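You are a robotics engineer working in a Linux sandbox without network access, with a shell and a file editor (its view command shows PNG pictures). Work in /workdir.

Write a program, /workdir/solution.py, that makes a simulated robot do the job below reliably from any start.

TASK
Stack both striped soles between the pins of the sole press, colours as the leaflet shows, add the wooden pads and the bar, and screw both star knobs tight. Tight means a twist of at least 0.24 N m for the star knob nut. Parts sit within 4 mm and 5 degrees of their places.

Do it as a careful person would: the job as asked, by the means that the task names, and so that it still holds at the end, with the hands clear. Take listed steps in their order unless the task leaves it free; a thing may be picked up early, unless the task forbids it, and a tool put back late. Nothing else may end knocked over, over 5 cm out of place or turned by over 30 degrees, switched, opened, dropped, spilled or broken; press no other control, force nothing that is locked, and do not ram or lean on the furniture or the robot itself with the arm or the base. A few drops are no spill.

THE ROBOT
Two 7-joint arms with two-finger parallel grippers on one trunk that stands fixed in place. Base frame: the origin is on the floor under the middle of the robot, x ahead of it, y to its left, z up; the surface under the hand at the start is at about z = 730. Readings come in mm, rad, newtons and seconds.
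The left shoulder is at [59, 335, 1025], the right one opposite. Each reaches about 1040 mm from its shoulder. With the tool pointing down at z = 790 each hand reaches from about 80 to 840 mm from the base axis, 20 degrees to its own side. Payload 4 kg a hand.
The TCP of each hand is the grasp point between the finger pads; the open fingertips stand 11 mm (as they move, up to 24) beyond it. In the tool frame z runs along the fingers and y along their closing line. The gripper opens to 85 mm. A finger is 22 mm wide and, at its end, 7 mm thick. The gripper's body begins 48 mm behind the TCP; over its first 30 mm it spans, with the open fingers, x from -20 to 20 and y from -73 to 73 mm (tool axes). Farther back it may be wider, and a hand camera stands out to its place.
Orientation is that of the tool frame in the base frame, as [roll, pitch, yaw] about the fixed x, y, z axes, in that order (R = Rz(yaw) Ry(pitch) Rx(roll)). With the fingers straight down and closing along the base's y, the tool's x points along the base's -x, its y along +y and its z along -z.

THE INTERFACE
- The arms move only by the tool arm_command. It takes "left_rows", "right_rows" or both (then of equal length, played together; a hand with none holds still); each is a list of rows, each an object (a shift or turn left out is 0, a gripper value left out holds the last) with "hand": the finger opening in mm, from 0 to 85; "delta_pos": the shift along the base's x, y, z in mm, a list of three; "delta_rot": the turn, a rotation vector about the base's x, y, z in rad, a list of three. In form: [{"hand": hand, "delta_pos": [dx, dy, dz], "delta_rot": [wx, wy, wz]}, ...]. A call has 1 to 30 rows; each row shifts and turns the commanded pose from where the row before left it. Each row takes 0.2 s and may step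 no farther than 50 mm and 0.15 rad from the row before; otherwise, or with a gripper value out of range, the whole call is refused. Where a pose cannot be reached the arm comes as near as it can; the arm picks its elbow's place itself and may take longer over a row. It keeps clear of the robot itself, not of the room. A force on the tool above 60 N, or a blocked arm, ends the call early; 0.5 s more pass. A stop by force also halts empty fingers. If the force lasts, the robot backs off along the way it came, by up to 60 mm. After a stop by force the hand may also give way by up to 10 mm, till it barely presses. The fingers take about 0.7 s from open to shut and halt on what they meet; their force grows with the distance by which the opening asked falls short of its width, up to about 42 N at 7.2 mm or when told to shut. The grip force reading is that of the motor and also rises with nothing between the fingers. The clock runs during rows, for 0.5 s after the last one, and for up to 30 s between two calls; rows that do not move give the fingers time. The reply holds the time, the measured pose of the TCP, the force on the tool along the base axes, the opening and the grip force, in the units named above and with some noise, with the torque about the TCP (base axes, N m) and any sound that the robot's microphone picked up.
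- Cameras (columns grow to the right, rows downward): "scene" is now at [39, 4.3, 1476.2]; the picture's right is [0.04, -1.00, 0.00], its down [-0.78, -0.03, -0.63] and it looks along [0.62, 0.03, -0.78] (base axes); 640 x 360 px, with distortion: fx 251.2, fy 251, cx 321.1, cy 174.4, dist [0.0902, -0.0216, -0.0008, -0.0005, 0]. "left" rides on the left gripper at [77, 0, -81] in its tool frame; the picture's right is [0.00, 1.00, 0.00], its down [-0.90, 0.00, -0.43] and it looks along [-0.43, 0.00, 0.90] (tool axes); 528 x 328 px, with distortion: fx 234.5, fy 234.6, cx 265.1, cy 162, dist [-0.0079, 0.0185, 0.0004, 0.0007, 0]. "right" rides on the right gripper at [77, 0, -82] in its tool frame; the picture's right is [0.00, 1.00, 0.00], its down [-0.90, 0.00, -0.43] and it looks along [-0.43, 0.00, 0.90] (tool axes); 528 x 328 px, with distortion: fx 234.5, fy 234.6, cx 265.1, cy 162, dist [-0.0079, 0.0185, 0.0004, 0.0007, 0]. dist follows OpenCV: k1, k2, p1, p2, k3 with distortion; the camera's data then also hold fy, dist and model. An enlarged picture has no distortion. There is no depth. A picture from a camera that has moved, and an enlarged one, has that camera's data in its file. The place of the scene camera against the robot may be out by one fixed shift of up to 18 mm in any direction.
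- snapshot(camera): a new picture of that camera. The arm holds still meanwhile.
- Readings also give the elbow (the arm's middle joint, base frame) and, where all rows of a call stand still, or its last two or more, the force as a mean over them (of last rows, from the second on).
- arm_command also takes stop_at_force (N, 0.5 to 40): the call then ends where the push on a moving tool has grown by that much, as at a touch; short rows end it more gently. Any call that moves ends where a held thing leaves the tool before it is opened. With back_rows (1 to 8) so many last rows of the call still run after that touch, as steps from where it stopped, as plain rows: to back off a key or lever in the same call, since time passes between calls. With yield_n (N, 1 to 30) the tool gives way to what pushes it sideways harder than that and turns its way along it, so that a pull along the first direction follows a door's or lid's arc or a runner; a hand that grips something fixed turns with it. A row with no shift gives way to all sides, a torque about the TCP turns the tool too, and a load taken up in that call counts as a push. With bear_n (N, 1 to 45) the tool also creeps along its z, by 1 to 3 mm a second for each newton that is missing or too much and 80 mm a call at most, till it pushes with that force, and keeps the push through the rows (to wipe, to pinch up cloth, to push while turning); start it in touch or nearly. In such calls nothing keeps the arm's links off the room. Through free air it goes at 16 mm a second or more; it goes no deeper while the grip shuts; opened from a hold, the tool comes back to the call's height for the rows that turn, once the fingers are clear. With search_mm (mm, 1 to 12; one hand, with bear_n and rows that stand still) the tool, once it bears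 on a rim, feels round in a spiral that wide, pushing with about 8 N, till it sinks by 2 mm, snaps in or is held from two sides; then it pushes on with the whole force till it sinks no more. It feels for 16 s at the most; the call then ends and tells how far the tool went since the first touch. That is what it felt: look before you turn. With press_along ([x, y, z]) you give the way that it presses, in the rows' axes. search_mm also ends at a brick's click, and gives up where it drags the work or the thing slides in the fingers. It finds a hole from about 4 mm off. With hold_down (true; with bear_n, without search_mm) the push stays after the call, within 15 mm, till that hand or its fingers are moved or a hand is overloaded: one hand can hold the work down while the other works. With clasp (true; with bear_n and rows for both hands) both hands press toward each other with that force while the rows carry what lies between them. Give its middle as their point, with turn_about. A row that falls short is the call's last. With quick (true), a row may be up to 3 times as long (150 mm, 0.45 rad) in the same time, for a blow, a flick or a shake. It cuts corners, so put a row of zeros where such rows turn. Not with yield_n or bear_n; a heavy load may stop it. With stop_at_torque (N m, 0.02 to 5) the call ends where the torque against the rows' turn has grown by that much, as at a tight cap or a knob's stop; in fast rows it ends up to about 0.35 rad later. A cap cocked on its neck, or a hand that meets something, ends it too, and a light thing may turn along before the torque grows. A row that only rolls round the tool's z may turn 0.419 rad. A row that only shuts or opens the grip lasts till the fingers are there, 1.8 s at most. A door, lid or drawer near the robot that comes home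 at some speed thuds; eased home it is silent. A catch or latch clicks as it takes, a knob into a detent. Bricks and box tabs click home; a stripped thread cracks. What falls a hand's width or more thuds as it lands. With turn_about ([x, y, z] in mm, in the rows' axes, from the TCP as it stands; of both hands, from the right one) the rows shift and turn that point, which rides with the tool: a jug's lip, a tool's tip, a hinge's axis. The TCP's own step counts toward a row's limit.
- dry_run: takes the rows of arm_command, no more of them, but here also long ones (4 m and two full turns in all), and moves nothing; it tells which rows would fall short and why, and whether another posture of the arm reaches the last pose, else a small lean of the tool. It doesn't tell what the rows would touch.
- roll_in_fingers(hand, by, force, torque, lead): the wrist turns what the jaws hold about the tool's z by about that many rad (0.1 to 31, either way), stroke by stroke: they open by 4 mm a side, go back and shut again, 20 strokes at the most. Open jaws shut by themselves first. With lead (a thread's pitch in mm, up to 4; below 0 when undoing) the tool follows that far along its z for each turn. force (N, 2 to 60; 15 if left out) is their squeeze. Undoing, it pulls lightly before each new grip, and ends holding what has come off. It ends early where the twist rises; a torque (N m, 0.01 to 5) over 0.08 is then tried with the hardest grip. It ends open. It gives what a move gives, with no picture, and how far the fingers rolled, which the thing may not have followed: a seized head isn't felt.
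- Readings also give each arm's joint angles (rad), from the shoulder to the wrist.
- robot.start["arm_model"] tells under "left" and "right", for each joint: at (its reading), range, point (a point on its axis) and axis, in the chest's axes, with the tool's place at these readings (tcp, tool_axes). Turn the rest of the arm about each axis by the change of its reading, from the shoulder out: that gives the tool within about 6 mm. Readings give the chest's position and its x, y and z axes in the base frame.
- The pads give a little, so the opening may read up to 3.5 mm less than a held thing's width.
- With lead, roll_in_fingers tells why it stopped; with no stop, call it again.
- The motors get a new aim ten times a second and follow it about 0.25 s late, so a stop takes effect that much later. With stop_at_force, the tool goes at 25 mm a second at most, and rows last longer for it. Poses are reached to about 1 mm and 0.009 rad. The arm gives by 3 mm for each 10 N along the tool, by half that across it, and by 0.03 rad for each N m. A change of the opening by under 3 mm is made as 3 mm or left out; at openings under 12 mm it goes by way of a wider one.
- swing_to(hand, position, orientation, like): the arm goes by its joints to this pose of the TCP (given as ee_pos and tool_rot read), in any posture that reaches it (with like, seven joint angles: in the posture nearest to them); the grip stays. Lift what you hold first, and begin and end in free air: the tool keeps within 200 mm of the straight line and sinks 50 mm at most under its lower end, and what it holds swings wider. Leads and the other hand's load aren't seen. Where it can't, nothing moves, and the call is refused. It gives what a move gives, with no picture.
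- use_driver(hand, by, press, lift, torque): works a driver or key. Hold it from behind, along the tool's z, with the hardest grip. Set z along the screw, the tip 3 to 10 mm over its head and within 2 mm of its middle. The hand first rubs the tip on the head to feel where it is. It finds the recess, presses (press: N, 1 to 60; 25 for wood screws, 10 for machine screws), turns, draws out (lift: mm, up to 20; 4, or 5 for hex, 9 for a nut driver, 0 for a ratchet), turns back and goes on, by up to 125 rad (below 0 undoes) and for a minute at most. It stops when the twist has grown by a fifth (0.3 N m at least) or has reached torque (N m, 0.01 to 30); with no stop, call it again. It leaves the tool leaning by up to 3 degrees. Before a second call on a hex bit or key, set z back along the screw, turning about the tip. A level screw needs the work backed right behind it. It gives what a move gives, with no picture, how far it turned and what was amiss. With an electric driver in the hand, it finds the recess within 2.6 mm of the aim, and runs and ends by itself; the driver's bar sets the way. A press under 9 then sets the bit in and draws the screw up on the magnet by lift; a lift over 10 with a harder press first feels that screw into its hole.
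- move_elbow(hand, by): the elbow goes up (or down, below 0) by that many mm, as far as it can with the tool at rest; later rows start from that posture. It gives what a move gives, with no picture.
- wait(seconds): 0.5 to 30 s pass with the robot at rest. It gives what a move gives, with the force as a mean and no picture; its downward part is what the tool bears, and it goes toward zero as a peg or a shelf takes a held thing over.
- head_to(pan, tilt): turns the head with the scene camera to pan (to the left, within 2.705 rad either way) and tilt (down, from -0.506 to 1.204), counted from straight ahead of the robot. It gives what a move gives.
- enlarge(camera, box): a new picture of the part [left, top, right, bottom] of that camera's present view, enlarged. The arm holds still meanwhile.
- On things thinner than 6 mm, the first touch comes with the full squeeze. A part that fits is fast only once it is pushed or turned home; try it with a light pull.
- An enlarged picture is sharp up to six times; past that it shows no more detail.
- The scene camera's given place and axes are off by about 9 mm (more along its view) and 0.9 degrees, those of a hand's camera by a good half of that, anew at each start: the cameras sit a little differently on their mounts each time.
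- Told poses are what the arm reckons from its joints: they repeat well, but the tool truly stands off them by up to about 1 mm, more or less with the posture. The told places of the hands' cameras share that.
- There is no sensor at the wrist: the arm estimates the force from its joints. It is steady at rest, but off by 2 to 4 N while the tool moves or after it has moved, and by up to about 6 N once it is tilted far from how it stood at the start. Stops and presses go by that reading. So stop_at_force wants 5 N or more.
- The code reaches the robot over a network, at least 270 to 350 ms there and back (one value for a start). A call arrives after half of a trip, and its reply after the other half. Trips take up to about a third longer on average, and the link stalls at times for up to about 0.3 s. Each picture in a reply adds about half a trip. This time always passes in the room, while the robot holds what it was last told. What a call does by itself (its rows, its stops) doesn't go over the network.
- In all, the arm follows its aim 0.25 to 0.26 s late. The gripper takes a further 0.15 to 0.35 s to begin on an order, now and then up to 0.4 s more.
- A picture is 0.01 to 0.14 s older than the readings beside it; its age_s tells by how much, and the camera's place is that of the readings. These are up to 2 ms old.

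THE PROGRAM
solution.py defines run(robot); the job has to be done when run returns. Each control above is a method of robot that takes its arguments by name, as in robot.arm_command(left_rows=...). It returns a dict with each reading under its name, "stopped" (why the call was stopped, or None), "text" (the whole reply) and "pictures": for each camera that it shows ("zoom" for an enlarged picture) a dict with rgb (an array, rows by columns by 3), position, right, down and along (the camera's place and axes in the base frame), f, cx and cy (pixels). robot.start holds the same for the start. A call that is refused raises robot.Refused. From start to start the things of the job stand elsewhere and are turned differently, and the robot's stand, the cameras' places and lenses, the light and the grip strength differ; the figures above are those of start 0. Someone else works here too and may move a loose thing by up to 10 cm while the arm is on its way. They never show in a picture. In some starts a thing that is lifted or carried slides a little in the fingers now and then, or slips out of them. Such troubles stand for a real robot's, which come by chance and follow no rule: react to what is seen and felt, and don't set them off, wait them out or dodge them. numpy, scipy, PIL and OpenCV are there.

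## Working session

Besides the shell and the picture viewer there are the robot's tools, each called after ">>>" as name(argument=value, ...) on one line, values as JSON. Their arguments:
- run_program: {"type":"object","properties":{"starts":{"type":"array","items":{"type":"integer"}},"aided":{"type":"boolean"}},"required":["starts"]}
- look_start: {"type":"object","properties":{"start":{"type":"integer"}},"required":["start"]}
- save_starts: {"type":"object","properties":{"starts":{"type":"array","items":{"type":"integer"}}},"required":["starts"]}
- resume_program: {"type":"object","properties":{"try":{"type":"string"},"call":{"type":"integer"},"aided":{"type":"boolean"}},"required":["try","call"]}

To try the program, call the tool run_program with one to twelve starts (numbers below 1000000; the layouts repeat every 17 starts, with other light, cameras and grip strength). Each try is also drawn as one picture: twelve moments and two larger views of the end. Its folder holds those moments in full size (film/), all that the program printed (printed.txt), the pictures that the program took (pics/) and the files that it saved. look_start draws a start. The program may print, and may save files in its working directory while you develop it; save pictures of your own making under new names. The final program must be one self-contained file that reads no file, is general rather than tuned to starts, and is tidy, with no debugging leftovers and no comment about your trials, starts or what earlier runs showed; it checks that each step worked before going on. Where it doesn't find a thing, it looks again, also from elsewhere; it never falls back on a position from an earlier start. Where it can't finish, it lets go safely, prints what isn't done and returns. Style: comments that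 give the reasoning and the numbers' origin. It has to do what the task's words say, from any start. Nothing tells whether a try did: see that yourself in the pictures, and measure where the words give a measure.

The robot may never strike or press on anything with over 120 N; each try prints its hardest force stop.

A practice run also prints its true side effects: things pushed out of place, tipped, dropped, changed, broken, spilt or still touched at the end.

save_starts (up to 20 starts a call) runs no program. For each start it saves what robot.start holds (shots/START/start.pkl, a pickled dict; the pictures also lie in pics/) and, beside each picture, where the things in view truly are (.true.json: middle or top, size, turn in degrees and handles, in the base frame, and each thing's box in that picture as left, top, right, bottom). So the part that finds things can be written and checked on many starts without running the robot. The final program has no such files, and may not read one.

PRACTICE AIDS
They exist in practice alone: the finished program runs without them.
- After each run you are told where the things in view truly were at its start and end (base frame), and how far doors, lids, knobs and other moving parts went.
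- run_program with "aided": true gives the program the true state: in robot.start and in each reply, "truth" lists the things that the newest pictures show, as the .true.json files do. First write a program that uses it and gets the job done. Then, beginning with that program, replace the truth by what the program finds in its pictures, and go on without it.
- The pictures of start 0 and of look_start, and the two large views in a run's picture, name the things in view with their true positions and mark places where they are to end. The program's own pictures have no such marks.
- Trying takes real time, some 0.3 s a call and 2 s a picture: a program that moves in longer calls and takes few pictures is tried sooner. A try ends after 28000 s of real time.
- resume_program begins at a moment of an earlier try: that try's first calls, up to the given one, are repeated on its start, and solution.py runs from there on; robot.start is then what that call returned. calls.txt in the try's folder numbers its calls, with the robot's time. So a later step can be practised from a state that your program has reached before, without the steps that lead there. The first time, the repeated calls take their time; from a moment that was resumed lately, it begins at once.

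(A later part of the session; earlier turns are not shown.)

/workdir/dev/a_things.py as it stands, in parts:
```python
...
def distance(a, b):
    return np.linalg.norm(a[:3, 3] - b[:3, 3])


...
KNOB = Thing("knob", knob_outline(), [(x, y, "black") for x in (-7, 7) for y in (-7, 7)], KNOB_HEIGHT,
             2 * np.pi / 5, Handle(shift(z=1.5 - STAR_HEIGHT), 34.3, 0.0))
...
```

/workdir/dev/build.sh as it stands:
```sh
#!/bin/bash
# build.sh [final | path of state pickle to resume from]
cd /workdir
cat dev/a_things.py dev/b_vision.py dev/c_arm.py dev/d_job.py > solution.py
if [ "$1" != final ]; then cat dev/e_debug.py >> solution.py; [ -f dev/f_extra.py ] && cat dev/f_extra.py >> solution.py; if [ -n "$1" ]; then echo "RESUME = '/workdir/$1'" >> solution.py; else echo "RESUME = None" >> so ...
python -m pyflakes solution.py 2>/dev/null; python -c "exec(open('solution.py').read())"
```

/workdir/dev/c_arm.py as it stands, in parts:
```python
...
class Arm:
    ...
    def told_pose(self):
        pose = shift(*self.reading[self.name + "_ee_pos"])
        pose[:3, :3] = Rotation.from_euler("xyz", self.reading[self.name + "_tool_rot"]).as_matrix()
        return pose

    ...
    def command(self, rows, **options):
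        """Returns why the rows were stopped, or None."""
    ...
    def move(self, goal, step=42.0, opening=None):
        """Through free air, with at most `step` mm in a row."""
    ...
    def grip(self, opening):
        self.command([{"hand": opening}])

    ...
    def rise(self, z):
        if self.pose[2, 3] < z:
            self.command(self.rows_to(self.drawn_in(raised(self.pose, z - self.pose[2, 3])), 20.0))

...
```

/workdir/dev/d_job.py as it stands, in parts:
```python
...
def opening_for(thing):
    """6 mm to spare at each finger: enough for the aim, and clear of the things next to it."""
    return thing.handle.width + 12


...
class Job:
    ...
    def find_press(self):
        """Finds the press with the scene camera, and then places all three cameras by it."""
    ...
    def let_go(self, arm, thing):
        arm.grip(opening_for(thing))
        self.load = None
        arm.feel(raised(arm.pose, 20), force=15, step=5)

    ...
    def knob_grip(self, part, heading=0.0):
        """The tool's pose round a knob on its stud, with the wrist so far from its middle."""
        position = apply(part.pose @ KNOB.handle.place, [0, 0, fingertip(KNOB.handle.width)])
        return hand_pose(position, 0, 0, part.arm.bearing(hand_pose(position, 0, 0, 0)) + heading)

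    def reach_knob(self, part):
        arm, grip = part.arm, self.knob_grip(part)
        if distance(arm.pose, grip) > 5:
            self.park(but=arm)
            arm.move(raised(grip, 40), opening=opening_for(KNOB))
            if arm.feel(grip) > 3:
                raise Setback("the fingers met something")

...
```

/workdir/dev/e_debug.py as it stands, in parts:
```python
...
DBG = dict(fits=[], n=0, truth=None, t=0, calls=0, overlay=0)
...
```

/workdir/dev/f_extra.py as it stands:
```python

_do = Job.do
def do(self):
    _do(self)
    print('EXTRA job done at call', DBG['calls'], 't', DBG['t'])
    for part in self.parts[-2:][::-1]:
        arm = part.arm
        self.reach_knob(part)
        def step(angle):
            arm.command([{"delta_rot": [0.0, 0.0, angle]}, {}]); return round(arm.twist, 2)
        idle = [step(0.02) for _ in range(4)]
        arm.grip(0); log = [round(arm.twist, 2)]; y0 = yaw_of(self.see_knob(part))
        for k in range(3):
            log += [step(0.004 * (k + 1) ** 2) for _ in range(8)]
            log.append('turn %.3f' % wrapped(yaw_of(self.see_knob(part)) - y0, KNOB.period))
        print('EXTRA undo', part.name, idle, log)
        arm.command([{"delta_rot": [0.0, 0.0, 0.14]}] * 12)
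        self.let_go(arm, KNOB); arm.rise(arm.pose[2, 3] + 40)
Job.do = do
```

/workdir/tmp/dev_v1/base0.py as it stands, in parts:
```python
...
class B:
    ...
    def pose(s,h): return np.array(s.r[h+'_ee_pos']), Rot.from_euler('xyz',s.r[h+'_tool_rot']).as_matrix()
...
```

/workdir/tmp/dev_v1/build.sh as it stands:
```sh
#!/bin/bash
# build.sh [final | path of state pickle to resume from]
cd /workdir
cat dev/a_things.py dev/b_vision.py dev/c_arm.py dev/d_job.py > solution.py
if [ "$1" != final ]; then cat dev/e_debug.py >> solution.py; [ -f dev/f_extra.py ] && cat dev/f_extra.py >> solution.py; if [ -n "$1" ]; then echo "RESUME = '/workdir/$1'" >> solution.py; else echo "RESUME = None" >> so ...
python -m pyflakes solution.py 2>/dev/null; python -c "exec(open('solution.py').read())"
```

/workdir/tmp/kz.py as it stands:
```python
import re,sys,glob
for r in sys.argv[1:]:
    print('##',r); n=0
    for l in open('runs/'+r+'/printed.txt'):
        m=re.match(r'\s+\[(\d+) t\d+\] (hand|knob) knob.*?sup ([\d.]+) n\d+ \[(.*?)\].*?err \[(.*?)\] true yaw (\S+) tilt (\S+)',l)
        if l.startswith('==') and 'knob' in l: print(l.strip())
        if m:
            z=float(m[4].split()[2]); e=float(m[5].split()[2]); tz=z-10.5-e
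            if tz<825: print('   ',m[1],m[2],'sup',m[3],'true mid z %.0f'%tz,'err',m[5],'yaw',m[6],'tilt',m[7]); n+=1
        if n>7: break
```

```bash
cd /workdir; grep -E "EXTRA (undo|job)|^FINAL" runs/024_*/printed.txt | cut -c1-900; python tmp/kz.py 024_start0 024_start4 024_start9 024_start16 018_start5 018_start14 022_start12
```

```text
runs/024_start0/printed.txt:EXTRA job done at call 797 t 1652.8
runs/024_start0/printed.txt:FINAL [('black', [650.0, 78.0, 745.0], 90.0, 180), ('orange', [650.0, 77.0, 751.0], 91.0, 180), ('white', [650.0, 78.0, 757.0], 90.0, 180), ('blue', [649.0, 78.0, 763.0], 91.0, 180), ('yellow', [649.0, 78.0, 769.0], 91.0, 180), ('pressure', [650.0, 78.0, 779.0], 90.0, 180), ('black', [650.0, -18.0, 745.0], -91.0, 0), ('orange', [650.0, -17.0, 751.0], -90.0, 0), ('white', [650.0, -17.0, 757.0], -91.0, 0), ('blue', [649.0, -18.0, 763.0], -91.0, 0), ('yellow', [650.0, -18.0, 769.0], -91.0, 0), ('pressure', [650.0, -17.0, 779.0], -90.0, 0), ('press', [650.0, 29.0, 793.0], -90.0, 0), ('star', [650.0, -86.0, 810.0], 164.0, 0), ('star', [650.0, 146.0, 811.0], 179.0, 0)]
runs/024_start16/printed.txt:EXTRA job done at call 1158 t 2193.5
runs/024_start16/printed.txt:EXTRA undo right knob [0.22, 0.28, 0.23, 0.22] [-0.07, -0.06, -0.08, -0.07, 0.29, -0.05, 0.13, 0.04, 0.09, 'turn 0.036', 0.21, -0.06, -0.02, -0.19, 0.16, -0.21, -0.07, 0.03, 'turn 0.128', -0.15, -0.16, -0.29, 0.05, -0.12, -0.06, -0.09, -0.02, 'turn 0.289']
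runs/024_start16/printed.txt:EXTRA undo left knob [-0.06, 0.01, 0.04, 0.02] [0.21, 0.09, 0.03, 0.43, 0.1, -0.16, -0.03, 0.13, -0.02, 'turn 0.036', 0.19, -0.01, 0.03, -0.07, 0.12, 0.03, 0.07, 0.09, 'turn 0.157', -0.17, -0.06, 0.03, -0.09, -0.05, 0.11, -0.08, 0.06, 'turn 0.453']
runs/024_start16/printed.txt:FINAL [('black', [650.0, 28.0, 745.0], 91.0, 180), ('orange', [650.0, 28.0, 751.0], 91.0, 180), ('white', [650.0, 28.0, 757.0], 90.0, 180), ('blue', [650.0, 28.0, 763.0], 90.0, 180), ('yellow', [650.0, 28.0, 769.0], 91.0, 180), ('pressure', [650.0, 28.0, 779.0], 90.0, 180), ('black', [649.0, -67.0, 745.0], -90.0, 0), ('orange', [650.0, -67.0, 751.0], -91.0, 0), ('white', [650.0, -67.0, 757.0], -91.0, 0), ('blue', [650.0, -66.0, 763.0], -90.0, 0), ('yellow', [650.0, -66.0, 768.0], -90.0, 0), ('pressure', [650.0, -67.0, 778.0], -90.0, 0), ('press', [650.0, -21.0, 793.0], -90.0, 1), ('star', [650.0, 96.0, 811.0], 137.0, 0), ('star', [650.0, -136.0, 809.0], -173.0, 0)]
runs/024_start4/printed.txt:EXTRA job done at call 1746 t 3198.2
runs/024_start4/printed.txt:EXTRA undo right knob [0.14, 0.06, 0.02, 0.05] [0.22, 0.18, 0.32, 0.24, 0.29, 0.05, 0.14, 0.06, 0.08, 'turn -0.002', -0.08, -0.15, -0.19, -0.2, -0.21, -0.05, -0.19, -0.05, 'turn 0.030', -0.29, -0.28, -0.1, -0.23, -0.19, -0.09, -0.03, -0.05, 'turn 0.063']
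runs/024_start4/printed.txt:EXTRA undo left knob [0.2, 0.14, 0.15, 0.11] [0.22, 0.0, 0.09, 0.11, -0.01, 0.03, 0.05, 0.15, 0.1, 'turn 0.014', 0.02, 0.09, 0.02, 0.09, 0.15, -0.05, -0.04, -0.08, 'turn 0.056', -0.02, -0.1, -0.34, -0.08, -0.19, -0.21, -0.07, -0.1, 'turn 0.249']
runs/024_start4/printed.txt:FINAL [('black', [648.0, 78.0, 745.0], 91.0, 180), ('orange', [650.0, 78.0, 751.0], 89.0, 180), ('white', [650.0, 78.0, 757.0], 90.0, 180), ('blue', [650.0, 78.0, 763.0], 90.0, 180), ('yellow', [650.0, 78.0, 769.0], 90.0, 180), ('pressure', [650.0, 78.0, 779.0], 90.0, 180), ('black', [649.0, -17.0, 745.0], -90.0, 0), ('orange', [650.0, -17.0, 751.0], -90.0, 0), ('white', [649.0, -17.0, 757.0], -90.0, 0), ('blue', [650.0, -17.0, 763.0], -90.0, 0), ('yellow', [650.0, -17.0, 768.0], -90.0, 0), ('pressure', [651.0, -17.0, 778.0], -91.0, 0), ('press', [649.0, 29.0, 792.0], -90.0, 1), ('star', [650.0, 146.0, 811.0], -37.0, 0), ('star', [650.0, -86.0, 809.0], 112.0, 0)]
runs/024_start9/printed.txt:FINAL [('black', [600.0, -72.0, 745.0], 90.0, 180), ('orange', [601.0, -73.0, 751.0], 90.0, 180), ('white', [600.0, -72.0, 757.0], 90.0, 180), ('blue', [599.0, -72.0, 763.0], 91.0, 180), ('yellow', [599.0, -72.0, 769.0], 91.0, 180), ('pressure', [600.0, -72.0, 779.0], 90.0, 180), ('black', [600.0, -167.0, 745.0], -91.0, 0), ('orange', [600.0, -167.0, 751.0], -91.0, 0), ('white', [600.0, -168.0, 757.0], -91.0, 0), ('blue', [601.0, -167.0, 763.0], -91.0, 0), ('yellow', [600.0, -168.0, 769.0], -91.0, 0), ('pressure', [600.0, -168.0, 779.0], -90.0, 0), ('press', [599.0, -120.0, 793.0], -90.0, 0), ('star', [600.0, -4.0, 811.0], -93.0, 0), ('star', [600.0, -236.0, 810.0], 22.0, 0)]
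## 024_start0
== left knob at call 319 t 603
    334 hand sup 0.94 true mid z 818 err  0.8 -0.4  1.3 yaw 144.0 tilt 0
    341 knob sup 0.96 true mid z 811 err -0.2 -0.4  1.7 yaw -94.0 tilt 0
== right knob at call 341 t 811
    358 hand sup 0.99 true mid z 817 err  0.8 -0.5  2.7 yaw 143.0 tilt 0
    365 knob sup 0.94 true mid z 810 err  0.3 -0.6  3.2 yaw -101.0 tilt 0
    444 knob sup 0.89 true mid z 810 err 0.7 0.3 2.6 yaw 164.0 tilt 0
    616 knob sup 0.90 true mid z 811 err 1.1 0.  1.7 yaw 177.0 tilt 0
    669 knob sup 0.90 true mid z 810 err 0.9 0.5 2.8 yaw 164.0 tilt 0
    768 knob sup 0.97 true mid z 811 err  1.1 -0.1  1.2 yaw 179.0 tilt 0
## 024_start4
== left knob at call 350 t 686
    365 hand sup 0.98 true mid z 818 err  0.6 -2.1  0.9 yaw 143.0 tilt 0
    372 knob sup 0.95 true mid z 811 err -0.3 -2.8  2.  yaw -102.0 tilt 0
== right knob at call 372 t 892
    388 hand sup 0.98 true mid z 817 err  0.5 -1.3  1.3 yaw 0.0 tilt 0
    395 knob sup 0.96 true mid z 810 err  0.8 -0.4  2.5 yaw -151.0 tilt 0
    1105 knob sup 0.91 true mid z 809 err  0.8 -0.5  2.1 yaw 105.0 tilt 0
    1183 knob sup 0.95 true mid z 811 err  0.4 -1.9  1.5 yaw -97.0 tilt 0
    1259 knob sup 0.93 true mid z 809 err  0.7 -0.6  2.  yaw 105.0 tilt 0
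    1593 knob sup 0.88 true mid z 811 err  0.6 -2.   1.5 yaw -118.0 tilt 0
## 024_start9
== left knob at call 311 t 595
    328 hand sup 0.99 true mid z 818 err  1.1 -0.6  1.1 yaw 143.0 tilt 0
    335 knob sup 0.97 true mid z 811 err  0.5 -1.2  1.6 yaw -100.0 tilt 0
== right knob at call 335 t 805
    351 hand sup 0.98 true mid z 817 err  1.9 -0.4  2.6 yaw 0.0 tilt 0
    358 knob sup 0.96 true mid z 810 err  1.5 -1.2  3.  yaw 120.0 tilt 0
    411 knob sup 0.93 true mid z 810 err  1.9 -0.2  2.8 yaw 22.0 tilt 0
## 024_start16
== left knob at call 322 t 619
    339 hand sup 0.99 true mid z 818 err  0.6 -0.5  1.2 yaw -72.0 tilt 0
    346 knob sup 0.96 true mid z 811 err -0.2 -1.2  1.8 yaw 48.0 tilt 0
== right knob at call 346 t 833
    362 hand sup 0.94 true mid z 817 err 0.7 0.6 2.9 yaw -1.0 tilt 0
    369 knob sup 0.88 true mid z 810 err  0.4 -0.4  2.3 yaw 115.0 tilt 0
    613 knob sup 0.91 true mid z 809 err  0.7 -0.1  2.2 yaw 122.0 tilt 0
    806 knob sup 0.88 true mid z 811 err  0.4 -0.6  1.3 yaw 24.0 tilt 0
    905 knob sup 0.91 true mid z 809 err  0.6 -0.   2.4 yaw 123.0 tilt 0
    1006 knob sup 0.89 true mid z 811 err  0.5 -0.9  1.5 yaw 21.0 tilt 0
## 018_start5
== left knob at call 408 t 823
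    425 hand sup 1.00 true mid z 818 err  1.8 -0.4  1.9 yaw -73.0 tilt 0
    432 knob sup 0.94 true mid z 811 err  0.7 -1.3  2.2 yaw 47.0 tilt 0
== right knob at call 432 t 1036
    448 hand sup 0.96 true mid z 817 err 0.4 1.4 3.4 yaw 143.0 tilt 0
    455 knob sup 0.94 true mid z 810 err 0.7 0.1 3.3 yaw -102.0 tilt 0
    476 knob sup 0.87 true mid z 810 err -0.3  1.5  2.9 yaw 166.0 tilt 0
    516 knob sup 0.97 true mid z 811 err  1.4 -0.9  1.7 yaw -10.0 tilt 0
    555 knob sup 0.93 true mid z 811 err  1.1 -1.1  1.6 yaw -22.0 tilt 0
    576 knob sup 0.91 true mid z 811 err  1.6 -0.5  1.5 yaw -26.0 tilt 0
## 018_start14
== left knob at call 336 t 663
    351 hand sup 0.94 true mid z 818 err  1.6 -0.7  0.7 yaw -72.0 tilt 0
    358 knob sup 1.00 true mid z 811 err  0.1 -0.8  1.3 yaw 41.0 tilt 0
== right knob at call 358 t 872
    375 hand sup 0.97 true mid z 817 err 0.7 0.4 3.  yaw -142.0 tilt 0
    382 knob sup 0.92 true mid z 810 err  0.4 -0.7  2.9 yaw -18.0 tilt 0
## 022_start12
== left knob at call 301 t 611
    319 hand sup 0.99 true mid z 818 err -0.2 -1.5  1.6 yaw -142.0 tilt 0
    326 knob sup 0.97 true mid z 811 err -1.  -1.1  1.7 yaw -18.0 tilt 0
== right knob at call 326 t 831
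    342 hand sup 0.95 true mid z 817 err 1.4 0.3 2.7 yaw -1.0 tilt 0
    349 knob sup 0.95 true mid z 810 err  1.1 -0.9  2.7 yaw 116.0 tilt 0
```

```bash
cd /workdir; for d in runs/015_start1 runs/018_start5 runs/018_start14 runs/022_start12 runs/024_*; do echo "## $d"; grep -E "look (bar|left pad|right pad|left yellow layer|right yellow layer) " $d/printed.txt | grep -E "seat \[ ?-?[0-2]\.[0-9]? +-?[0-2]\.[0-9]? +-?[0-3]\." | cut -c1-200 | tail -5; grep -E "hand knob" $d/printed.txt | grep -E " (7|8|9)\.[0-9 ]\]$" | cut -c1-220; done
```

```text
## runs/015_start1
  [281 t614] look left yellow layer sup 0.99 n2 [649.9 -23.5 772.1] [0.75, -0.21, -0.44] err [-0.1 -0.4  0.1] true yaw 90.0 tilt 180  | seat [-0.1 -0.9 -0.2]
  [303 t655] look right yellow layer sup 1.00 n2 [ 651.4 -118.4  772.9] [0.55, -0.25, 0.6] err [ 1.4 -1.4  0.9] true yaw -90.0 tilt 0  | seat [ 0.2  0.  -0.3]
  [323 t693] look left pad sup 1.00 n2 [650.2 -22.7 785.4] [-0.22, 0.0, -0.33] err [ 0.2  0.3 -0.6] true yaw 90.0 tilt 180  | seat [ 0.2 -0.2 -0.8]
  [343 t732] look right pad sup 0.99 n2 [ 651.3 -118.5  786.4] [1.05, -0.28, 0.19] err [ 0.3 -1.4  0.4] true yaw -90.0 tilt 0  | seat [ 0.1 -0.1 -0.8]
  [364 t767] look bar sup 0.87 n2 [651.5 -70.5 803. ] [-0.12, 4.27, -0.18] err [ 0.9 -0.5  4. ] true yaw -90.0 tilt 0  | seat [0.5 0.3 1.8]
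  [381 t802] hand knob sup 0.94 n2 [650.7  45.1 829.9] [0.15, -0.41, -0.55] err [ 0.7 -0.9  1.4] true yaw 144.0 tilt 0 | hold [ 0.   0.4 10.7] [-0.17, 1.05, -35.53] gap 35.3 | seat [ 0.4 -0.8  8.7]
## runs/018_start5
  [275 t556] look left pad sup 0.99 n2 [651.5  77.  785.7] [0.01, -0.35, -0.09] err [ 0.5  0.  -0.3] true yaw 90.0 tilt 180  | seat [ 0.9 -0.3 -0.9]
  [362 t744] look right pad sup 0.86 n2 [649.5 -16.6 787.1] [0.88, -0.09, -0.72] err [-0.5  0.5  1.1] true yaw -90.0 tilt 0  | seat [ 0.1  0.2 -0.5]
  [389 t798] look bar sup 0.98 n2 [649.   33.5 803.9] [0.48, -2.38, -0.29] err [-0.7  2.5  4.9] true yaw -90.0 tilt 0  | seat [-0.8  2.6  2.4]
  [391 t800] look bar sup 0.96 n2 [648.8  33.4 803.4] [0.47, 0.37, -0.26] err [-1.3  2.4  4.4] true yaw -90.0 tilt 0  | seat [-1.   2.5  1.9]
  [408 t823] look bar sup 0.98 n2 [649.4  31.7 803.3] [0.62, -1.34, -0.37] err [-0.5  1.8  4.3] true yaw -90.0 tilt 0  | seat [-0.4  0.8  1.8]
  [425 t856] hand knob sup 1.00 n2 [651.7 145.6 830.4] [-0.09, -1.02, -0.82] err [ 1.8 -0.4  1.9] true yaw -73.0 tilt 0 | hold [ 0.1  0.1 12.6] [-0.74, 2.14, 0.8] gap 34.5 f 23.6 | seat [ 0.9 -0.1  8.8]
  [448 t1066] hand knob sup 0.96 n2 [650.3 -84.7 830.9] [0.24, -0.71, -1.51] err [0.4 1.4 3.4] true yaw 143.0 tilt 0 | hold [ 0.1 -0.8 10.3] [-0.57, 1.31, 1.42] gap 35.2 f 23.5 | seat [1.4 0.5 8.3]
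## runs/018_start14
  [266 t529] look right yellow layer sup 1.00 n2 [548.8 -68.1 773.1] [0.13, -0.34, -1.17] err [-0.2 -0.   1.1] true yaw -91.0 tilt 0  | seat [-0.5 -0.7 -0.2]
  [286 t567] look left pad sup 0.99 n2 [549.9  27.5 784.8] [0.01, -0.07, -0.03] err [ 0.9  0.5 -1.2] true yaw 90.0 tilt 180  | seat [-0.6 -0.2 -0.9]
  [310 t614] look right pad sup 0.95 n2 [549.7 -67.8 786.6] [-0.14, -0.46, -0.14] err [-0.2  0.2  1.6] true yaw -90.0 tilt 0  | seat [ 0.5 -0.4 -0.7]
  [333 t658] look bar sup 1.00 n2 [551.  -17.7 802.7] [-0.49, -3.86, -0.28] err [0.4 2.2 3.7] true yaw -90.0 tilt 0  | seat [0.6 2.2 2.9]
  [336 t663] look bar sup 0.94 n2 [550.7 -22.5 801.2] [0.04, -2.34, -0.3] err [ 0.  -2.5  2.2] true yaw -90.0 tilt 0  | seat [ 0.3 -2.6  1.4]
  [351 t690] hand knob sup 0.94 n2 [551.6  95.3 829.2] [0.07, -0.12, -0.72] err [ 1.6 -0.7  0.7] true yaw -72.0 tilt 0 | hold [-0.8  1.  10.1] [-0.49, 0.64, -34.94] gap 34.8 f 43.1 | seat [ 0.9 -0.8  8.4]
  [375 t906] hand knob sup 0.97 n2 [ 550.6 -135.7  830.5] [0.4, -0.45, 1.38] err [0.7 0.4 3. ] true yaw -142.0 tilt 0 | hold [-0.9 -0.1 10.1] [-1.06, 0.51, 24.34] gap 34.4 f 42.5 | seat [1.5 0.1 8.2]
## runs/022_start12
  [218 t457] look left yellow layer sup 0.99 n3 [598.6 -72.5 772.3] [0.0, -0.0, 0.16] err [-0.4 -0.5  0.3] true yaw 90.0 tilt 180  | seat [-0.2  0.3 -0. ]
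  [240 t497] look right yellow layer sup 0.97 n3 [ 599.6 -168.3  773.1] [-0.0, -0.01, -0.99] err [ 0.6 -0.3  1.1] true yaw -91.0 tilt 0  | seat [-0.3 -0.3 -0. ]
  [260 t535] look left pad sup 0.99 n3 [599.  -72.8 786.3] [0.0, -0.0, 0.2] err [-1.  -0.8  0.3] true yaw 90.0 tilt 180  | seat [ 0.2 -0.  -0. ]
  [280 t573] look right pad sup 0.96 n3 [ 600.  -167.7  787.1] [-0.0, -0.0, -0.04] err [ 1.  -0.7  1.1] true yaw -90.0 tilt 0  | seat [ 0.1  0.4 -0. ]
  [301 t611] look bar sup 0.98 n3 [ 600.5 -120.1  801.1] [0.0, 0.0, 179.89] err [ 0.5 -0.1  2.1] true yaw 90.0 tilt 0  | seat [0.6 0.3 0. ]
  [319 t655] hand knob sup 0.99 n2 [599.7  -5.4 830.1] [-0.15, -0.33, 1.85] err [-0.2 -1.5  1.6] true yaw -142.0 tilt 0 | hold [ 0.2  0.9 10.6] [0.45, 1.36, -37.37] gap 34.4 f 44.0 | seat [ 0.9 -1.   8.8]
  [342 t863] hand knob sup 0.95 n2 [ 601.3 -235.7  830.2] [-0.36, -0.46, 71.15] err [1.4 0.3 2.7] true yaw -1.0 tilt 0 | hold [-1.1  1.1 10.5] [0.19, 0.66, -34.94] gap 34.8 f 43.9 | seat [1.6 0.7 8. ]
## runs/024_start0
  [227 t444] look left yellow layer sup 1.00 n3 [649.2  78.  772.3] [0.0, -0.01, 0.88] err [ 0.2 -0.   0.3] true yaw 91.0 tilt 180  | seat [-0.8 -0.  -0. ]
  [247 t481] look right yellow layer sup 0.99 n3 [650.  -17.9 773.2] [-0.0, -0.0, -1.49] err [0.  0.1 1.2] true yaw -91.0 tilt 0  | seat [ 0.7 -0.4 -0. ]
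  [273 t522] look left pad sup 1.00 n3 [650.7  78.2 786.3] [0.0, -0.0, -0.05] err [0.7 0.2 0.3] true yaw 90.0 tilt 180  | seat [ 0.7  0.1 -0. ]
  [295 t561] look right pad sup 0.97 n3 [649.8 -17.2 787.2] [-0.0, -0.0, -0.41] err [-0.1 -0.2  1.2] true yaw -90.0 tilt 0  | seat [ 0.5  0.3 -0. ]
  [319 t603] look bar sup 0.96 n3 [650.4  28.8 800.4] [-0.0, -0.0, -0.15] err [ 0.4 -1.2  1.4] true yaw -90.0 tilt 0  | seat [ 0.5 -1.6 -0. ]
  [334 t631] hand knob sup 0.94 n2 [650.8 145.6 829.8] [-0.17, -0.14, 0.07] err [ 0.8 -0.4  1.3] true yaw 144.0 tilt 0 | hold [-0.7  0.4 11. ] [0.11, 0.38, -35.86] gap 35.1 f 41.6 | seat [ 0.7 -0.9  8.6]
  [358 t848] hand knob sup 0.99 n2 [650.6 -86.6 830.2] [0.54, -0.62, -1.31] err [ 0.8 -0.5  2.7] true yaw 143.0 tilt 0 | hold [-1.4  0.2 10.5] [0.01, 0.29, 1.04] gap 34.7 f 41.5 | seat [ 1.8 -0.6  8.1]
## runs/024_start16
  [221 t444] look left yellow layer sup 0.99 n3 [649.6  27.4 771.9] [0.0, -0.01, 1.25] err [-0.4 -0.6 -0.1] true yaw 91.0 tilt 180  | seat [ 0.1 -0.2 -0. ]
  [241 t483] look right yellow layer sup 0.99 n3 [649.6 -67.7 772.9] [-0.0, -0.01, -1.09] err [-0.4  0.3  0.9] true yaw -91.0 tilt 0  | seat [-0.1 -0.  -0. ]
  [265 t523] look left pad sup 1.00 n3 [649.7  27.5 785.9] [0.0, -0.01, 0.38] err [-0.3 -0.5 -0.1] true yaw 90.0 tilt 180  | seat [ 0.3 -0.1 -0. ]
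  [287 t561] look right pad sup 0.99 n3 [650.6 -67.8 786.9] [-0.0, -0.01, -0.08] err [0.6 0.2 0.9] true yaw -90.0 tilt 0  | seat [ 0.9 -0.2 -0. ]
  [322 t619] look bar sup 0.96 n3 [649.7 -20.2 800.9] [-0.0, -0.0, -0.27] err [-0.3 -0.2  1.9] true yaw -90.0 tilt 0  | seat [-0.  -0.1  0. ]
  [339 t654] hand knob sup 0.99 n2 [650.5  95.4 829.7] [-0.1, -0.81, 72.21] err [ 0.6 -0.5  1.2] true yaw -72.0 tilt 0 | hold [0.1 0.9 9.7] [0.59, 0.74, -71.38] gap 34.4 f 40.0 | seat [ 1.1 -0.5  8.8]
  [362 t864] hand knob sup 0.94 n2 [ 650.6 -135.5  830.4] [0.58, -0.3, -0.73] err [0.7 0.6 2.9] true yaw -1.0 tilt 0 | hold [-1.  -0.6 10.5] [-0.27, 0.88, 36.89] gap 34.8 f 39.5 | seat [1.  0.6 8.5]
## runs/024_start4
  [241 t487] look left yellow layer sup 0.99 n3 [649.5  76.3 772. ] [0.0, -0.0, 0.25] err [-0.5 -1.7 -0. ] true yaw 90.0 tilt 180  | seat [ 0.2  0.1 -0. ]
  [262 t528] look right yellow layer sup 1.00 n3 [649.1 -18.9 772.1] [-0.0, -0.0, -0.53] err [ 0.1 -1.9  0.1] true yaw -90.0 tilt 0  | seat [ 0.1 -0.  -0. ]
  [282 t567] look left pad sup 0.99 n3 [649.5  76.6 786. ] [0.0, -0.01, 0.1] err [-0.5 -1.4 -0. ] true yaw 90.0 tilt 180  | seat [ 0.2  0.4 -0. ]
  [317 t631] look right pad sup 0.98 n3 [649.9 -18.6 786.1] [-0.0, -0.0, -0.03] err [-0.1 -0.6  0.1] true yaw -90.0 tilt 0  | seat [ 0.9  0.2 -0. ]
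  [350 t686] look bar sup 0.91 n3 [649.2  28.8 800. ] [-0.0, 0.0, 0.3] err [-0.8 -1.2  1. ] true yaw -90.0 tilt 0  | seat [-0.1  0.2  0. ]
  [365 t714] hand knob sup 0.98 n2 [650.5 144.  829.4] [-0.05, -0.5, -1.14] err [ 0.6 -2.1  0.9] true yaw 143.0 tilt 0 | hold [-0.5  0.7 10.9] [0.02, 0.88, 1.46] gap 34.8 f 20.0 | seat [ 1.1 -0.7  8.5]
  [388 t925] hand knob sup 0.98 n2 [650.5 -87.2 828.8] [-0.32, -0.51, -72.15] err [ 0.5 -1.3  1.3] true yaw 0.0 tilt 0 | hold [-0.8 -0.5 11.5] [-0.06, 0.06, 72.19] gap 35.2 f 19.6 | seat [ 1.9 -0.   7.6]
## runs/024_start9
  [226 t445] look left yellow layer sup 0.99 n3 [599.7 -72.4 772. ] [0.0, -0.01, 1.0] err [ 0.7 -0.4 -0. ] true yaw 91.0 tilt 180  | seat [-0.2  0.2 -0. ]
  [250 t485] look right yellow layer sup 0.99 n3 [ 600.5 -167.9  773. ] [-0.0, -0.0, -1.08] err [0.5 0.1 1. ] true yaw -91.0 tilt 0  | seat [-0.2 -0.3 -0. ]
  [270 t521] look left pad sup 0.96 n3 [600.3 -71.9 786. ] [0.0, -0.0, -0.26] err [ 0.3  0.1 -0. ] true yaw 90.0 tilt 180  | seat [ 0.4  0.7 -0. ]
  [290 t558] look right pad sup 1.00 n3 [ 601.2 -168.   787. ] [-0.0, -0.01, -0.43] err [1.2 0.  1. ] true yaw -90.0 tilt 0  | seat [ 0.6 -0.3 -0. ]
  [311 t595] look bar sup 1.00 n3 [ 600.4 -120.   801. ] [-0.0, 0.0, 0.1] err [ 1.4 -0.   2. ] true yaw -90.0 tilt 0  | seat [-0.2  0.   0. ]
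  [328 t629] hand knob sup 0.99 n2 [600.9  -4.6 829.6] [-0.42, -0.69, 71.15] err [ 1.1 -0.6  1.1] true yaw 143.0 tilt 0 | hold [ 0.1  1.6 10.8] [0.54, 0.71, -70.75] gap 34.8 f 33.7 | seat [ 1.  -0.4  8.6]
  [351 t836] hand knob sup 0.98 n2 [ 601.7 -236.4  830.1] [0.68, -0.99, -72.02] err [ 1.9 -0.4  2.6] true yaw 0.0 tilt 0 | hold [-0.5 -0.4 10.5] [-1.5, 2.1, 71.8] gap 35.1 f 33.7 | seat [ 1.1 -0.4  8.1]
```

```bash
cd /workdir; grep -E "^\[\{|^FINAL" runs/013_start0/printed.txt | tail -2 | cut -c1-1500; grep -E "^FINAL" runs/01[58]_*/printed.txt runs/022_start12/printed.txt | cut -c1-900
```

```text
[{'name': 'star knob nut', 'centre': [532.0, 108.0, 740.0], 'size': [35.0, 35.0, 21.0], 'yaw': 135.0, 'tilt': 0, 'foot_top_z': [730.0, 751.0]}, {'name': 'star knob nut', 'centre': [650.0, 146.0, 811.0], 'size': [35.0, 35.0, 21.0], 'yaw': -36.0, 'tilt': 0, 'foot_top_z': [800.0, 821.0]}]
[{'name': 'star knob nut', 'centre': [532.0, 108.0, 740.0], 'size': [35.0, 35.0, 21.0], 'yaw': 135.0, 'tilt': 0, 'foot_top_z': [730.0, 751.0]}, {'name': 'star knob nut', 'centre': [650.0, 146.0, 811.0], 'size': [35.0, 35.0, 21.0], 'yaw': -36.0, 'tilt': 0, 'foot_top_z': [800.0, 821.0]}]
runs/018_start12/printed.txt:FINAL [('black', [599.0, -73.0, 745.0], 90.0, 180), ('orange', [599.0, -72.0, 751.0], 91.0, 180), ('white', [599.0, -72.0, 757.0], 91.0, 180), ('blue', [599.0, -72.0, 763.0], 91.0, 180), ('yellow', [599.0, -72.0, 769.0], 91.0, 180), ('pressure', [600.0, -72.0, 779.0], 90.0, 180), ('black', [600.0, -168.0, 745.0], -91.0, 0), ('orange', [599.0, -168.0, 751.0], -91.0, 0), ('white', [599.0, -168.0, 757.0], -91.0, 0), ('blue', [600.0, -168.0, 763.0], -91.0, 0), ('yellow', [599.0, -168.0, 769.0], -90.0, 0), ('pressure', [599.0, -168.0, 779.0], -90.0, 0), ('press', [717.0, -106.0, 737.0],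 -89.0, 0), ('star', [484.0, -67.0, 740.0], -47.0, 0), ('star', [419.0, -82.0, 740.0], 177.0, 0)]
runs/018_start14/printed.txt:FINAL []
runs/018_start5/printed.txt:FINAL [('black', [650.0, 78.0, 745.0], 91.0, 180), ('orange', [650.0, 78.0, 751.0], 91.0, 180), ('white', [649.0, 78.0, 757.0], 91.0, 180), ('blue', [649.0, 78.0, 763.0], 91.0, 180), ('yellow', [649.0, 78.0, 769.0], 91.0, 180), ('pressure', [651.0, 77.0, 779.0], 90.0, 180), ('black', [650.0, -18.0, 745.0], -91.0, 0), ('orange', [650.0, -17.0, 751.0], -91.0, 0), ('white', [649.0, -18.0, 757.0], -91.0, 0), ('blue', [650.0, -18.0, 763.0], -90.0, 0), ('yellow', [649.0, -18.0, 769.0], -91.0, 0), ('pressure', [650.0, -17.0, 779.0], -90.0, 0), ('press', [651.0, 30.0, 793.0], -90.0, 0), ('star', [650.0, -86.0, 810.0], 166.0, 0), ('star', [650.0, 146.0, 811.0], -26.0, 0)]
runs/022_start12/printed.txt:FINAL []
```

View /workdir/runs/013_start0/film.png

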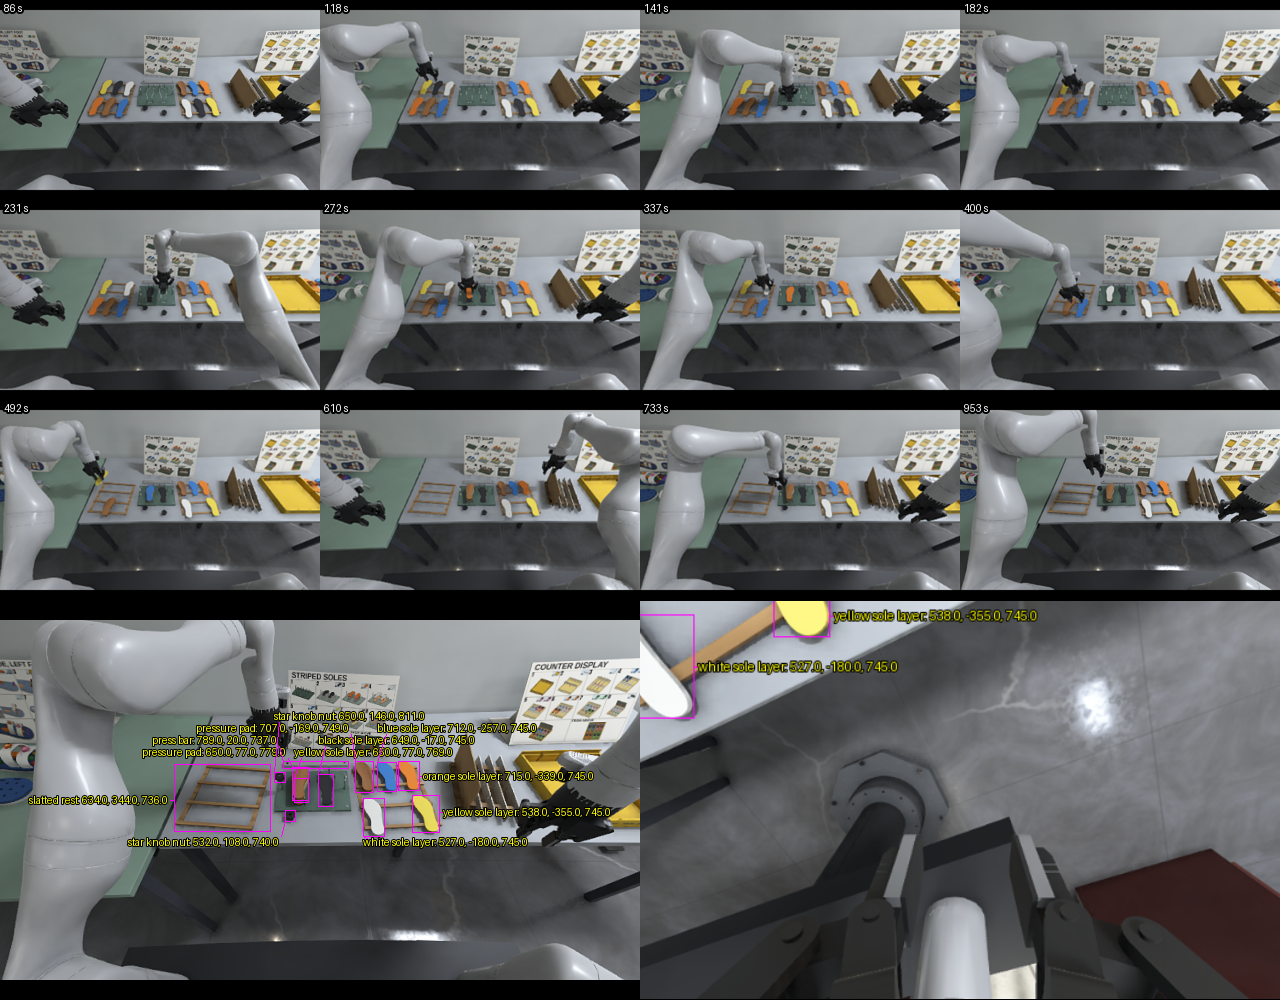

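```bash
cd /workdir
mv dev/f_extra.py tmp/f_extra_undo.py
cat > dev/f_lib.py <<'E'

def true_knob(job, part):
    job.robot.snapshot(camera=part.arm.name)
    t = min((t for t in DBG['truth'] if 'knob' in t['name']), key=lambda t: np.linalg.norm(np.array(t['centre']) - part.pose[:3, 3]))
    b = [(t['centre'][2], t['tilt']) for t in DBG['truth'] if 'bar' in t['name']]
    return t['yaw'], t['centre'][2], b
def stroke(job, part, angle, speed=0.1, shut=0):
    arm = part.arm
    if distance(arm.pose, job.knob_grip(part)) > 5: job.reach_knob(part)
    if not hasattr(part, 'yaw'): part.yaw = true_knob(job, part)[0]; part.total = 0
    arm.move(job.knob_grip(part, heading=angle / 2), opening=opening_for(KNOB))
    arm.grip(shut); g0 = arm.gap; f = arm.reading[arm.name + '_finger_force']; t0 = arm.twist
    n = int(np.ceil(abs(angle) / speed))
    arm.command([{"delta_rot": [0.0, 0.0, -angle / n]}] * n); t1, g1, fz = arm.twist, arm.gap, arm.reading[arm.name + '_force']
    arm.command([{}] * 3); t2 = arm.twist
    arm.grip(opening_for(KNOB)); t3 = arm.twist
    yaw, z, bar = true_knob(job, part)
    d = (part.yaw - yaw + 180) % 360 - 180; part.yaw = yaw; part.total += d
    print('S [%d] %-5s asked %4.0f turned %4.0f total %5.0f (%.2f) z %s bar %s | T start %.2f end %.2f still %.2f open %.2f => %.2f %.2f | gap %.1f %.1f f %.1f F %s' % (
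        DBG['calls'], part.name[:5], np.degrees(angle), d, part.total, part.total / 360, z, bar, t0, t1, t2, t3, t1 - t3, t2 - t3, g0, g1, f, fz))
    return np.radians(d)
def leave(job, part):
    job.let_go(part.arm, KNOB); part.arm.rise(part.arm.pose[2, 3] + 40)
def prepare(job):
    job.find_press()
    for a in job.arms: a.pose = a.told_pose(); a.parked = False
    for p, a in zip(job.parts[-2:], job.arms): p.arm = a; p.pose = a.press @ p.seat
    return job.parts[-2:]
def until_stall(job, part, angle, most):
    n = 0
    for k in range(most):
        n = n + 1 if stroke(job, part, angle) < 0.25 * angle else 0
        if n == 2: break
    leave(job, part)
E
cat > dev/f_exp.py <<'E'

def do(self):
    left, right = prepare(self)
    until_stall(self, left, 0.6, 9)
    until_stall(self, right, 0.6, 9)
    until_stall(self, left, 0.6, 6)
    until_stall(self, right, 0.6, 6)
    for part in (left, right):
        for k in range(3): stroke(self, part, -0.15, 0.05)
        stroke(self, part, -1.5); leave(self, part)
Job.do = do
E
cat dev/f_lib.py dev/f_exp.py > dev/f_extra.py; dev/build.sh runs/024_start16/s346.pkl; sed -n '364,372p' runs/024_start16/calls.txt
```

```text
364 992.1 s roll_in_fingers
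365 1037.5 s roll_in_fingers
366 1039.0 s arm_command
367 1041.2 s arm_command
368 1041.5 s enlarge
369 1043.5 s arm_command
370 1045.9 s arm_command
371 1049.9 s arm_command
372 1051.7 s arm_command
```

>>> resume_program(try="024_start16", call=369, aided=true)

```text
start 16: the program ran to its end; ended at 1361 s after 178 calls; force stops 0; side effects: none; picture: runs/025_start16/film.png
truly, at the start (base frame, mm): black sole layer middle [720.0, 269.0, 745.0], turned 88.0 degrees; orange sole layer middle [543.0, 364.0, 745.0], turned 88.0 degrees; white sole layer middle [716.0, 181.0, 745.0], turned 88.0 degrees; blue sole layer middle [537.0, 188.0, 745.0], turned 88.0 degrees; yellow sole layer middle [723.0, 357.0, 745.0], turned 88.0 degrees; pressure pad middle [540.0, 276.0, 749.0], turned 88.0 degrees; black sole layer middle [559.0, -366.0, 745.0], turned -79.0 degrees; orange sole layer middle [752.0, -418.0, 745.0], turned -79.0 degrees; white sole layer middle [542.0, -280.0, 745.0], turned -79.0 degrees; blue sole layer middle [735.0, -332.0, 745.0], turned -79.0 degrees; yellow sole layer middle [575.0, -453.0, 745.0], turned -79.0 degrees; pressure pad middle [718.0, -246.0, 749.0], turned -79.0 degrees; press bar middle [825.0, -29.0, 737.0], turned -96.0 degrees; star knob nut middle [491.0, -98.0, 740.0], turned -129.0 degrees; star knob nut middle [523.0, 38.0, 740.0], turned -9.0 degrees; slatted rest middle [630.0, 273.0, 736.0], turned -92.0 degrees
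truly, at the end (base frame, mm): black sole layer middle [650.0, 27.0, 745.0], turned 91.0 degrees; orange sole layer middle [650.0, 28.0, 751.0], turned 91.0 degrees; white sole layer middle [649.0, 28.0, 757.0], turned 91.0 degrees; blue sole layer middle [650.0, 28.0, 763.0], turned 91.0 degrees; yellow sole layer middle [650.0, 28.0, 769.0], turned 91.0 degrees; pressure pad middle [650.0, 28.0, 779.0], turned 90.0 degrees; black sole layer middle [649.0, -67.0, 745.0], turned -90.0 degrees; orange sole layer middle [650.0, -67.0, 751.0], turned -91.0 degrees; white sole layer middle [650.0, -67.0, 757.0], turned -91.0 degrees; blue sole layer middle [650.0, -68.0, 763.0], turned -91.0 degrees; yellow sole layer middle [650.0, -68.0, 768.0], turned -91.0 degrees; pressure pad middle [650.0, -68.0, 778.0], turned -90.0 degrees; press bar middle [650.0, -20.0, 793.0], turned -90.0 degrees; star knob nut middle [650.0, 96.0, 810.0], turned 126.0 degrees; star knob nut middle [650.0, -136.0, 810.0], turned 115.0 degrees; header card middle [645.0, -608.0, 805.0], turned 0.0 degrees
ck', [650.0, 27.0, 745.0], 91.0, 180), ('orange', [650.0, 28.0, 751.0], 91.0, 180), ('white', [649.0, 28.0, 757.0], 91.0, 180), ('blue', [650.0, 28.0, 763.0], 91.0, 180), ('yellow', [650.0, 28.0, 769.0], 91.0, 180), ('pressure', [650.0, 28.0, 779.0], 90.0, 180), ('black', [649.0, -67.0, 745.0], -90.0, 0), ('orange', [650.0, -67.0, 751.0], -91.0, 0), ('white', [650.0, -67.0, 757.0], -91.0, 0), ('blue', [650.0, -68.0, 763.0], -91.0, 0), ('yellow', [650.0, -68.0, 768.0], -91.0, 0), ('pressure', [650.0, -68.0, 778.0], -90.0, 0), ('press', [650.0, -20.0, 793.0], -90.0, 0), ('star', [650.0, 96.0, 810.0], 126.0, 0), ('star', [650.0, -136.0, 810.0], 115.0, 0)]
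                                                                                                                                                                                                       
                                                                                                                                                                                                       
                                                                                                                                                                                                       
                                                                                                                                                                                                       
                                                                                                                                                                                                       
                                                                                                                                                                                                       
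                                                                                                                                                                                                       
                                                                                                                                                                                                       
                                                                                                                                                                                                       
END calls 524 t 1360.1 cpu 1.410276206
```

```bash
cd /workdir; grep -E "^S |^The|Trace|Error|STOP|EXTRA" runs/025_start16/printed.txt | grep -v taken | cut -c1-250
```

```text
S [356] left  asked   34 turned   34 total    34 (0.09) z 811.0 bar [(792.0, 0)] | T start 0.02 end -0.04 still -0.08 open -0.05 => 0.01 -0.03 | gap 34.8 34.8 f 38.9 F [2.2, 0.2, 0.7]
S [362] left  asked   34 turned   35 total    69 (0.19) z 811.0 bar [(792.0, 0)] | T start 0.00 end 0.00 still 0.01 open -0.03 => 0.03 0.04 | gap 34.4 34.4 f 39.1 F [0.9, -0.9, 1.6]
S [368] left  asked   34 turned   34 total   103 (0.29) z 811.0 bar [(792.0, 0)] | T start -0.10 end -0.01 still -0.02 open -0.07 => 0.06 0.05 | gap 34.0 34.0 f 39.2 F [-1.2, 1.2, 1.9]
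S [374] left  asked   34 turned   34 total   137 (0.38) z 811.0 bar [(792.0, 0)] | T start 0.03 end 0.00 still -0.02 open 0.02 => -0.02 -0.04 | gap 34.8 34.8 f 38.8 F [0.8, 0.7, 1.0]
S [380] left  asked   34 turned   35 total   172 (0.48) z 810.0 bar [(792.0, 0)] | T start -0.11 end 0.00 still -0.04 open 0.01 => -0.01 -0.05 | gap 35.1 35.1 f 39.7 F [-1.1, 3.2, 1.7]
S [386] left  asked   34 turned   34 total   206 (0.57) z 810.0 bar [(792.0, 0)] | T start -0.05 end 0.10 still 0.05 open 0.07 => 0.03 -0.02 | gap 35.1 35.1 f 40.1 F [-1.5, -0.3, 0.3]
S [392] left  asked   34 turned   35 total   241 (0.67) z 810.0 bar [(792.0, 0)] | T start -0.08 end -0.01 still -0.03 open 0.01 => -0.02 -0.04 | gap 35.1 35.1 f 39.7 F [0.5, 2.2, 1.6]
S [398] left  asked   34 turned   34 total   275 (0.76) z 810.0 bar [(792.0, 0)] | T start -0.08 end -0.03 still -0.06 open -0.03 => 0.00 -0.03 | gap 34.8 34.8 f 39.5 F [0.7, -0.1, 0.2]
S [404] left  asked   34 turned    8 total   283 (0.79) z 810.0 bar [(793.0, 0)] | T start 0.06 end 0.15 still -0.06 open -0.19 => 0.34 0.13 | gap 34.4 34.4 f 39.7 F [1.9, 0.0, 0.6]
S [417] right asked   34 turned    1 total     1 (0.00) z 810.0 bar [(793.0, 0)] | T start 0.16 end 0.78 still 0.63 open 0.10 => 0.68 0.53 | gap 34.4 34.8 f 39.2 F [1.3, -0.2, 0.4]
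S [423] right asked   34 turned    0 total     1 (0.00) z 810.0 bar [(793.0, 0)] | T start 0.22 end 0.82 still 0.20 open 0.25 => 0.57 -0.05 | gap 34.4 34.8 f 39.6 F [-0.1, -1.8, 0.2]
S [435] left  asked   34 turned    0 total   283 (0.79) z 810.0 bar [(793.0, 0)] | T start -0.26 end 0.25 still -0.16 open 0.01 => 0.24 -0.17 | gap 34.8 34.4 f 39.1 F [0.3, 2.7, 1.2]
S [441] left  asked   34 turned    0 total   283 (0.79) z 810.0 bar [(793.0, 0)] | T start -0.05 end 0.13 still 0.14 open -0.11 => 0.24 0.25 | gap 34.8 34.4 f 39.9 F [1.1, -0.4, -0.2]
S [453] right asked   34 turned    1 total     2 (0.01) z 810.0 bar [(793.0, 0)] | T start 0.36 end 1.02 still 0.96 open 0.32 => 0.70 0.64 | gap 34.4 34.8 f 39.9 F [1.7, -0.8, 0.0]
S [459] right asked   34 turned    0 total     2 (0.01) z 810.0 bar [(793.0, 0)] | T start 0.01 end 0.85 still 0.48 open 0.20 => 0.65 0.28 | gap 34.4 34.8 f 40.4 F [1.2, -0.2, 0.3]
S [471] left  asked   -9 turned    0 total   283 (0.79) z 810.0 bar [(793.0, 0)] | T start 0.28 end -0.47 still -0.45 open -0.12 => -0.35 -0.33 | gap 35.1 34.8 f 40.2 F [0.4, 2.2, 0.8]
S [477] left  asked   -9 turned    0 total   283 (0.79) z 810.0 bar [(793.0, 0)] | T start 0.13 end -0.23 still 0.22 open 0.06 => -0.29 0.16 | gap 35.1 34.8 f 39.3 F [1.2, -0.9, 0.2]
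S [483] left  asked   -9 turned    0 total   283 (0.79) z 810.0 bar [(793.0, 0)] | T start 0.38 end -0.33 still 0.15 open 0.03 => -0.36 0.12 | gap 35.1 35.1 f 40.1 F [1.6, 1.4, 0.8]
S [489] left  asked  -86 turned   -1 total   282 (0.78) z 810.0 bar [(793.0, 0)] | T start -0.06 end -0.41 still -0.08 open 0.02 => -0.43 -0.10 | gap 34.8 34.0 f 40.0 F [3.3, -0.2, 0.9]
S [501] right asked   -9 turned    0 total     2 (0.01) z 810.0 bar [(793.0, 0)] | T start 0.56 end -0.29 still 0.07 open 0.19 => -0.48 -0.12 | gap 34.8 35.1 f 39.7 F [0.2, -0.1, -0.1]
S [507] right asked   -9 turned    0 total     2 (0.01) z 810.0 bar [(793.0, 0)] | T start 0.11 end -0.20 still -0.27 open 0.14 => -0.34 -0.41 | gap 34.8 35.1 f 40.0 F [0.5, -0.8, 0.1]
S [513] right asked   -9 turned   -1 total     1 (0.00) z 810.0 bar [(793.0, 0)] | T start 0.16 end -0.27 still 0.35 open 0.24 => -0.51 0.11 | gap 34.8 35.1 f 39.8 F [-0.4, 0.2, -0.2]
S [519] right asked  -86 turned   -1 total     0 (0.00) z 810.0 bar [(793.0, 0)] | T start 0.19 end 0.05 still -0.01 open 0.26 => -0.21 -0.27 | gap 34.4 35.1 f 39.7 F [-0.1, 0.2, -0.5]
```

```bash
cd /workdir
cat > dev/f_exp.py <<'E'

def roll(job, part, **k):
    arm = part.arm
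    if distance(arm.pose, job.knob_grip(part)) > 5: job.reach_knob(part)
    if not hasattr(part, 'yaw'): part.yaw = true_knob(job, part)[0]; part.total = 0
    arm.reading = job.robot.roll_in_fingers(hand=arm.name, **k); arm.pose = arm.told_pose(); r = arm.reading['fingers rolled']
    yaw, z, bar = true_knob(job, part)
    d = (part.yaw - yaw - np.degrees(r) + 180) % 360 - 180 + np.degrees(r); part.yaw = yaw; part.total += d
    print('S [%d] %-5s roll %s rolled %.0f turned %.0f total %.0f (%.2f) z %s bar %s | %s' % (DBG['calls'], part.name[:5], k, np.degrees(r), d, part.total, part.total / 360, z, bar, arm.reading['text'][:160].replace('\n', ' ')))
def do(self):
    left, right = prepare(self)
    stroke(self, right, -2.4, 0.3); stroke(self, right, -2.4, 0.3); leave(self, right)
    stroke(self, left, 2.2, 0.3); stroke(self, left, 2.2, 0.3)
    until_stall(self, left, 0.5, 9)
    until_stall(self, right, 0.6, 12)
    until_stall(self, left, 0.6, 6)
    for part in (left, right):
        stroke(self, part, -0.6); leave(self, part)
Job.do = do
E
python - <<'E'
s=open('/workdir/dev/f_exp.py').read()
i=s.index('def do(self)')
open('/workdir/dev/f_lib.py','a').write(s[:i]); open('/workdir/dev/f_exp.py','w').write('\n'+s[i:])
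E
cat dev/f_lib.py dev/f_exp.py > dev/f_extra.py; dev/build.sh runs/024_start16/s346.pkl
```

```text
(no output)
```

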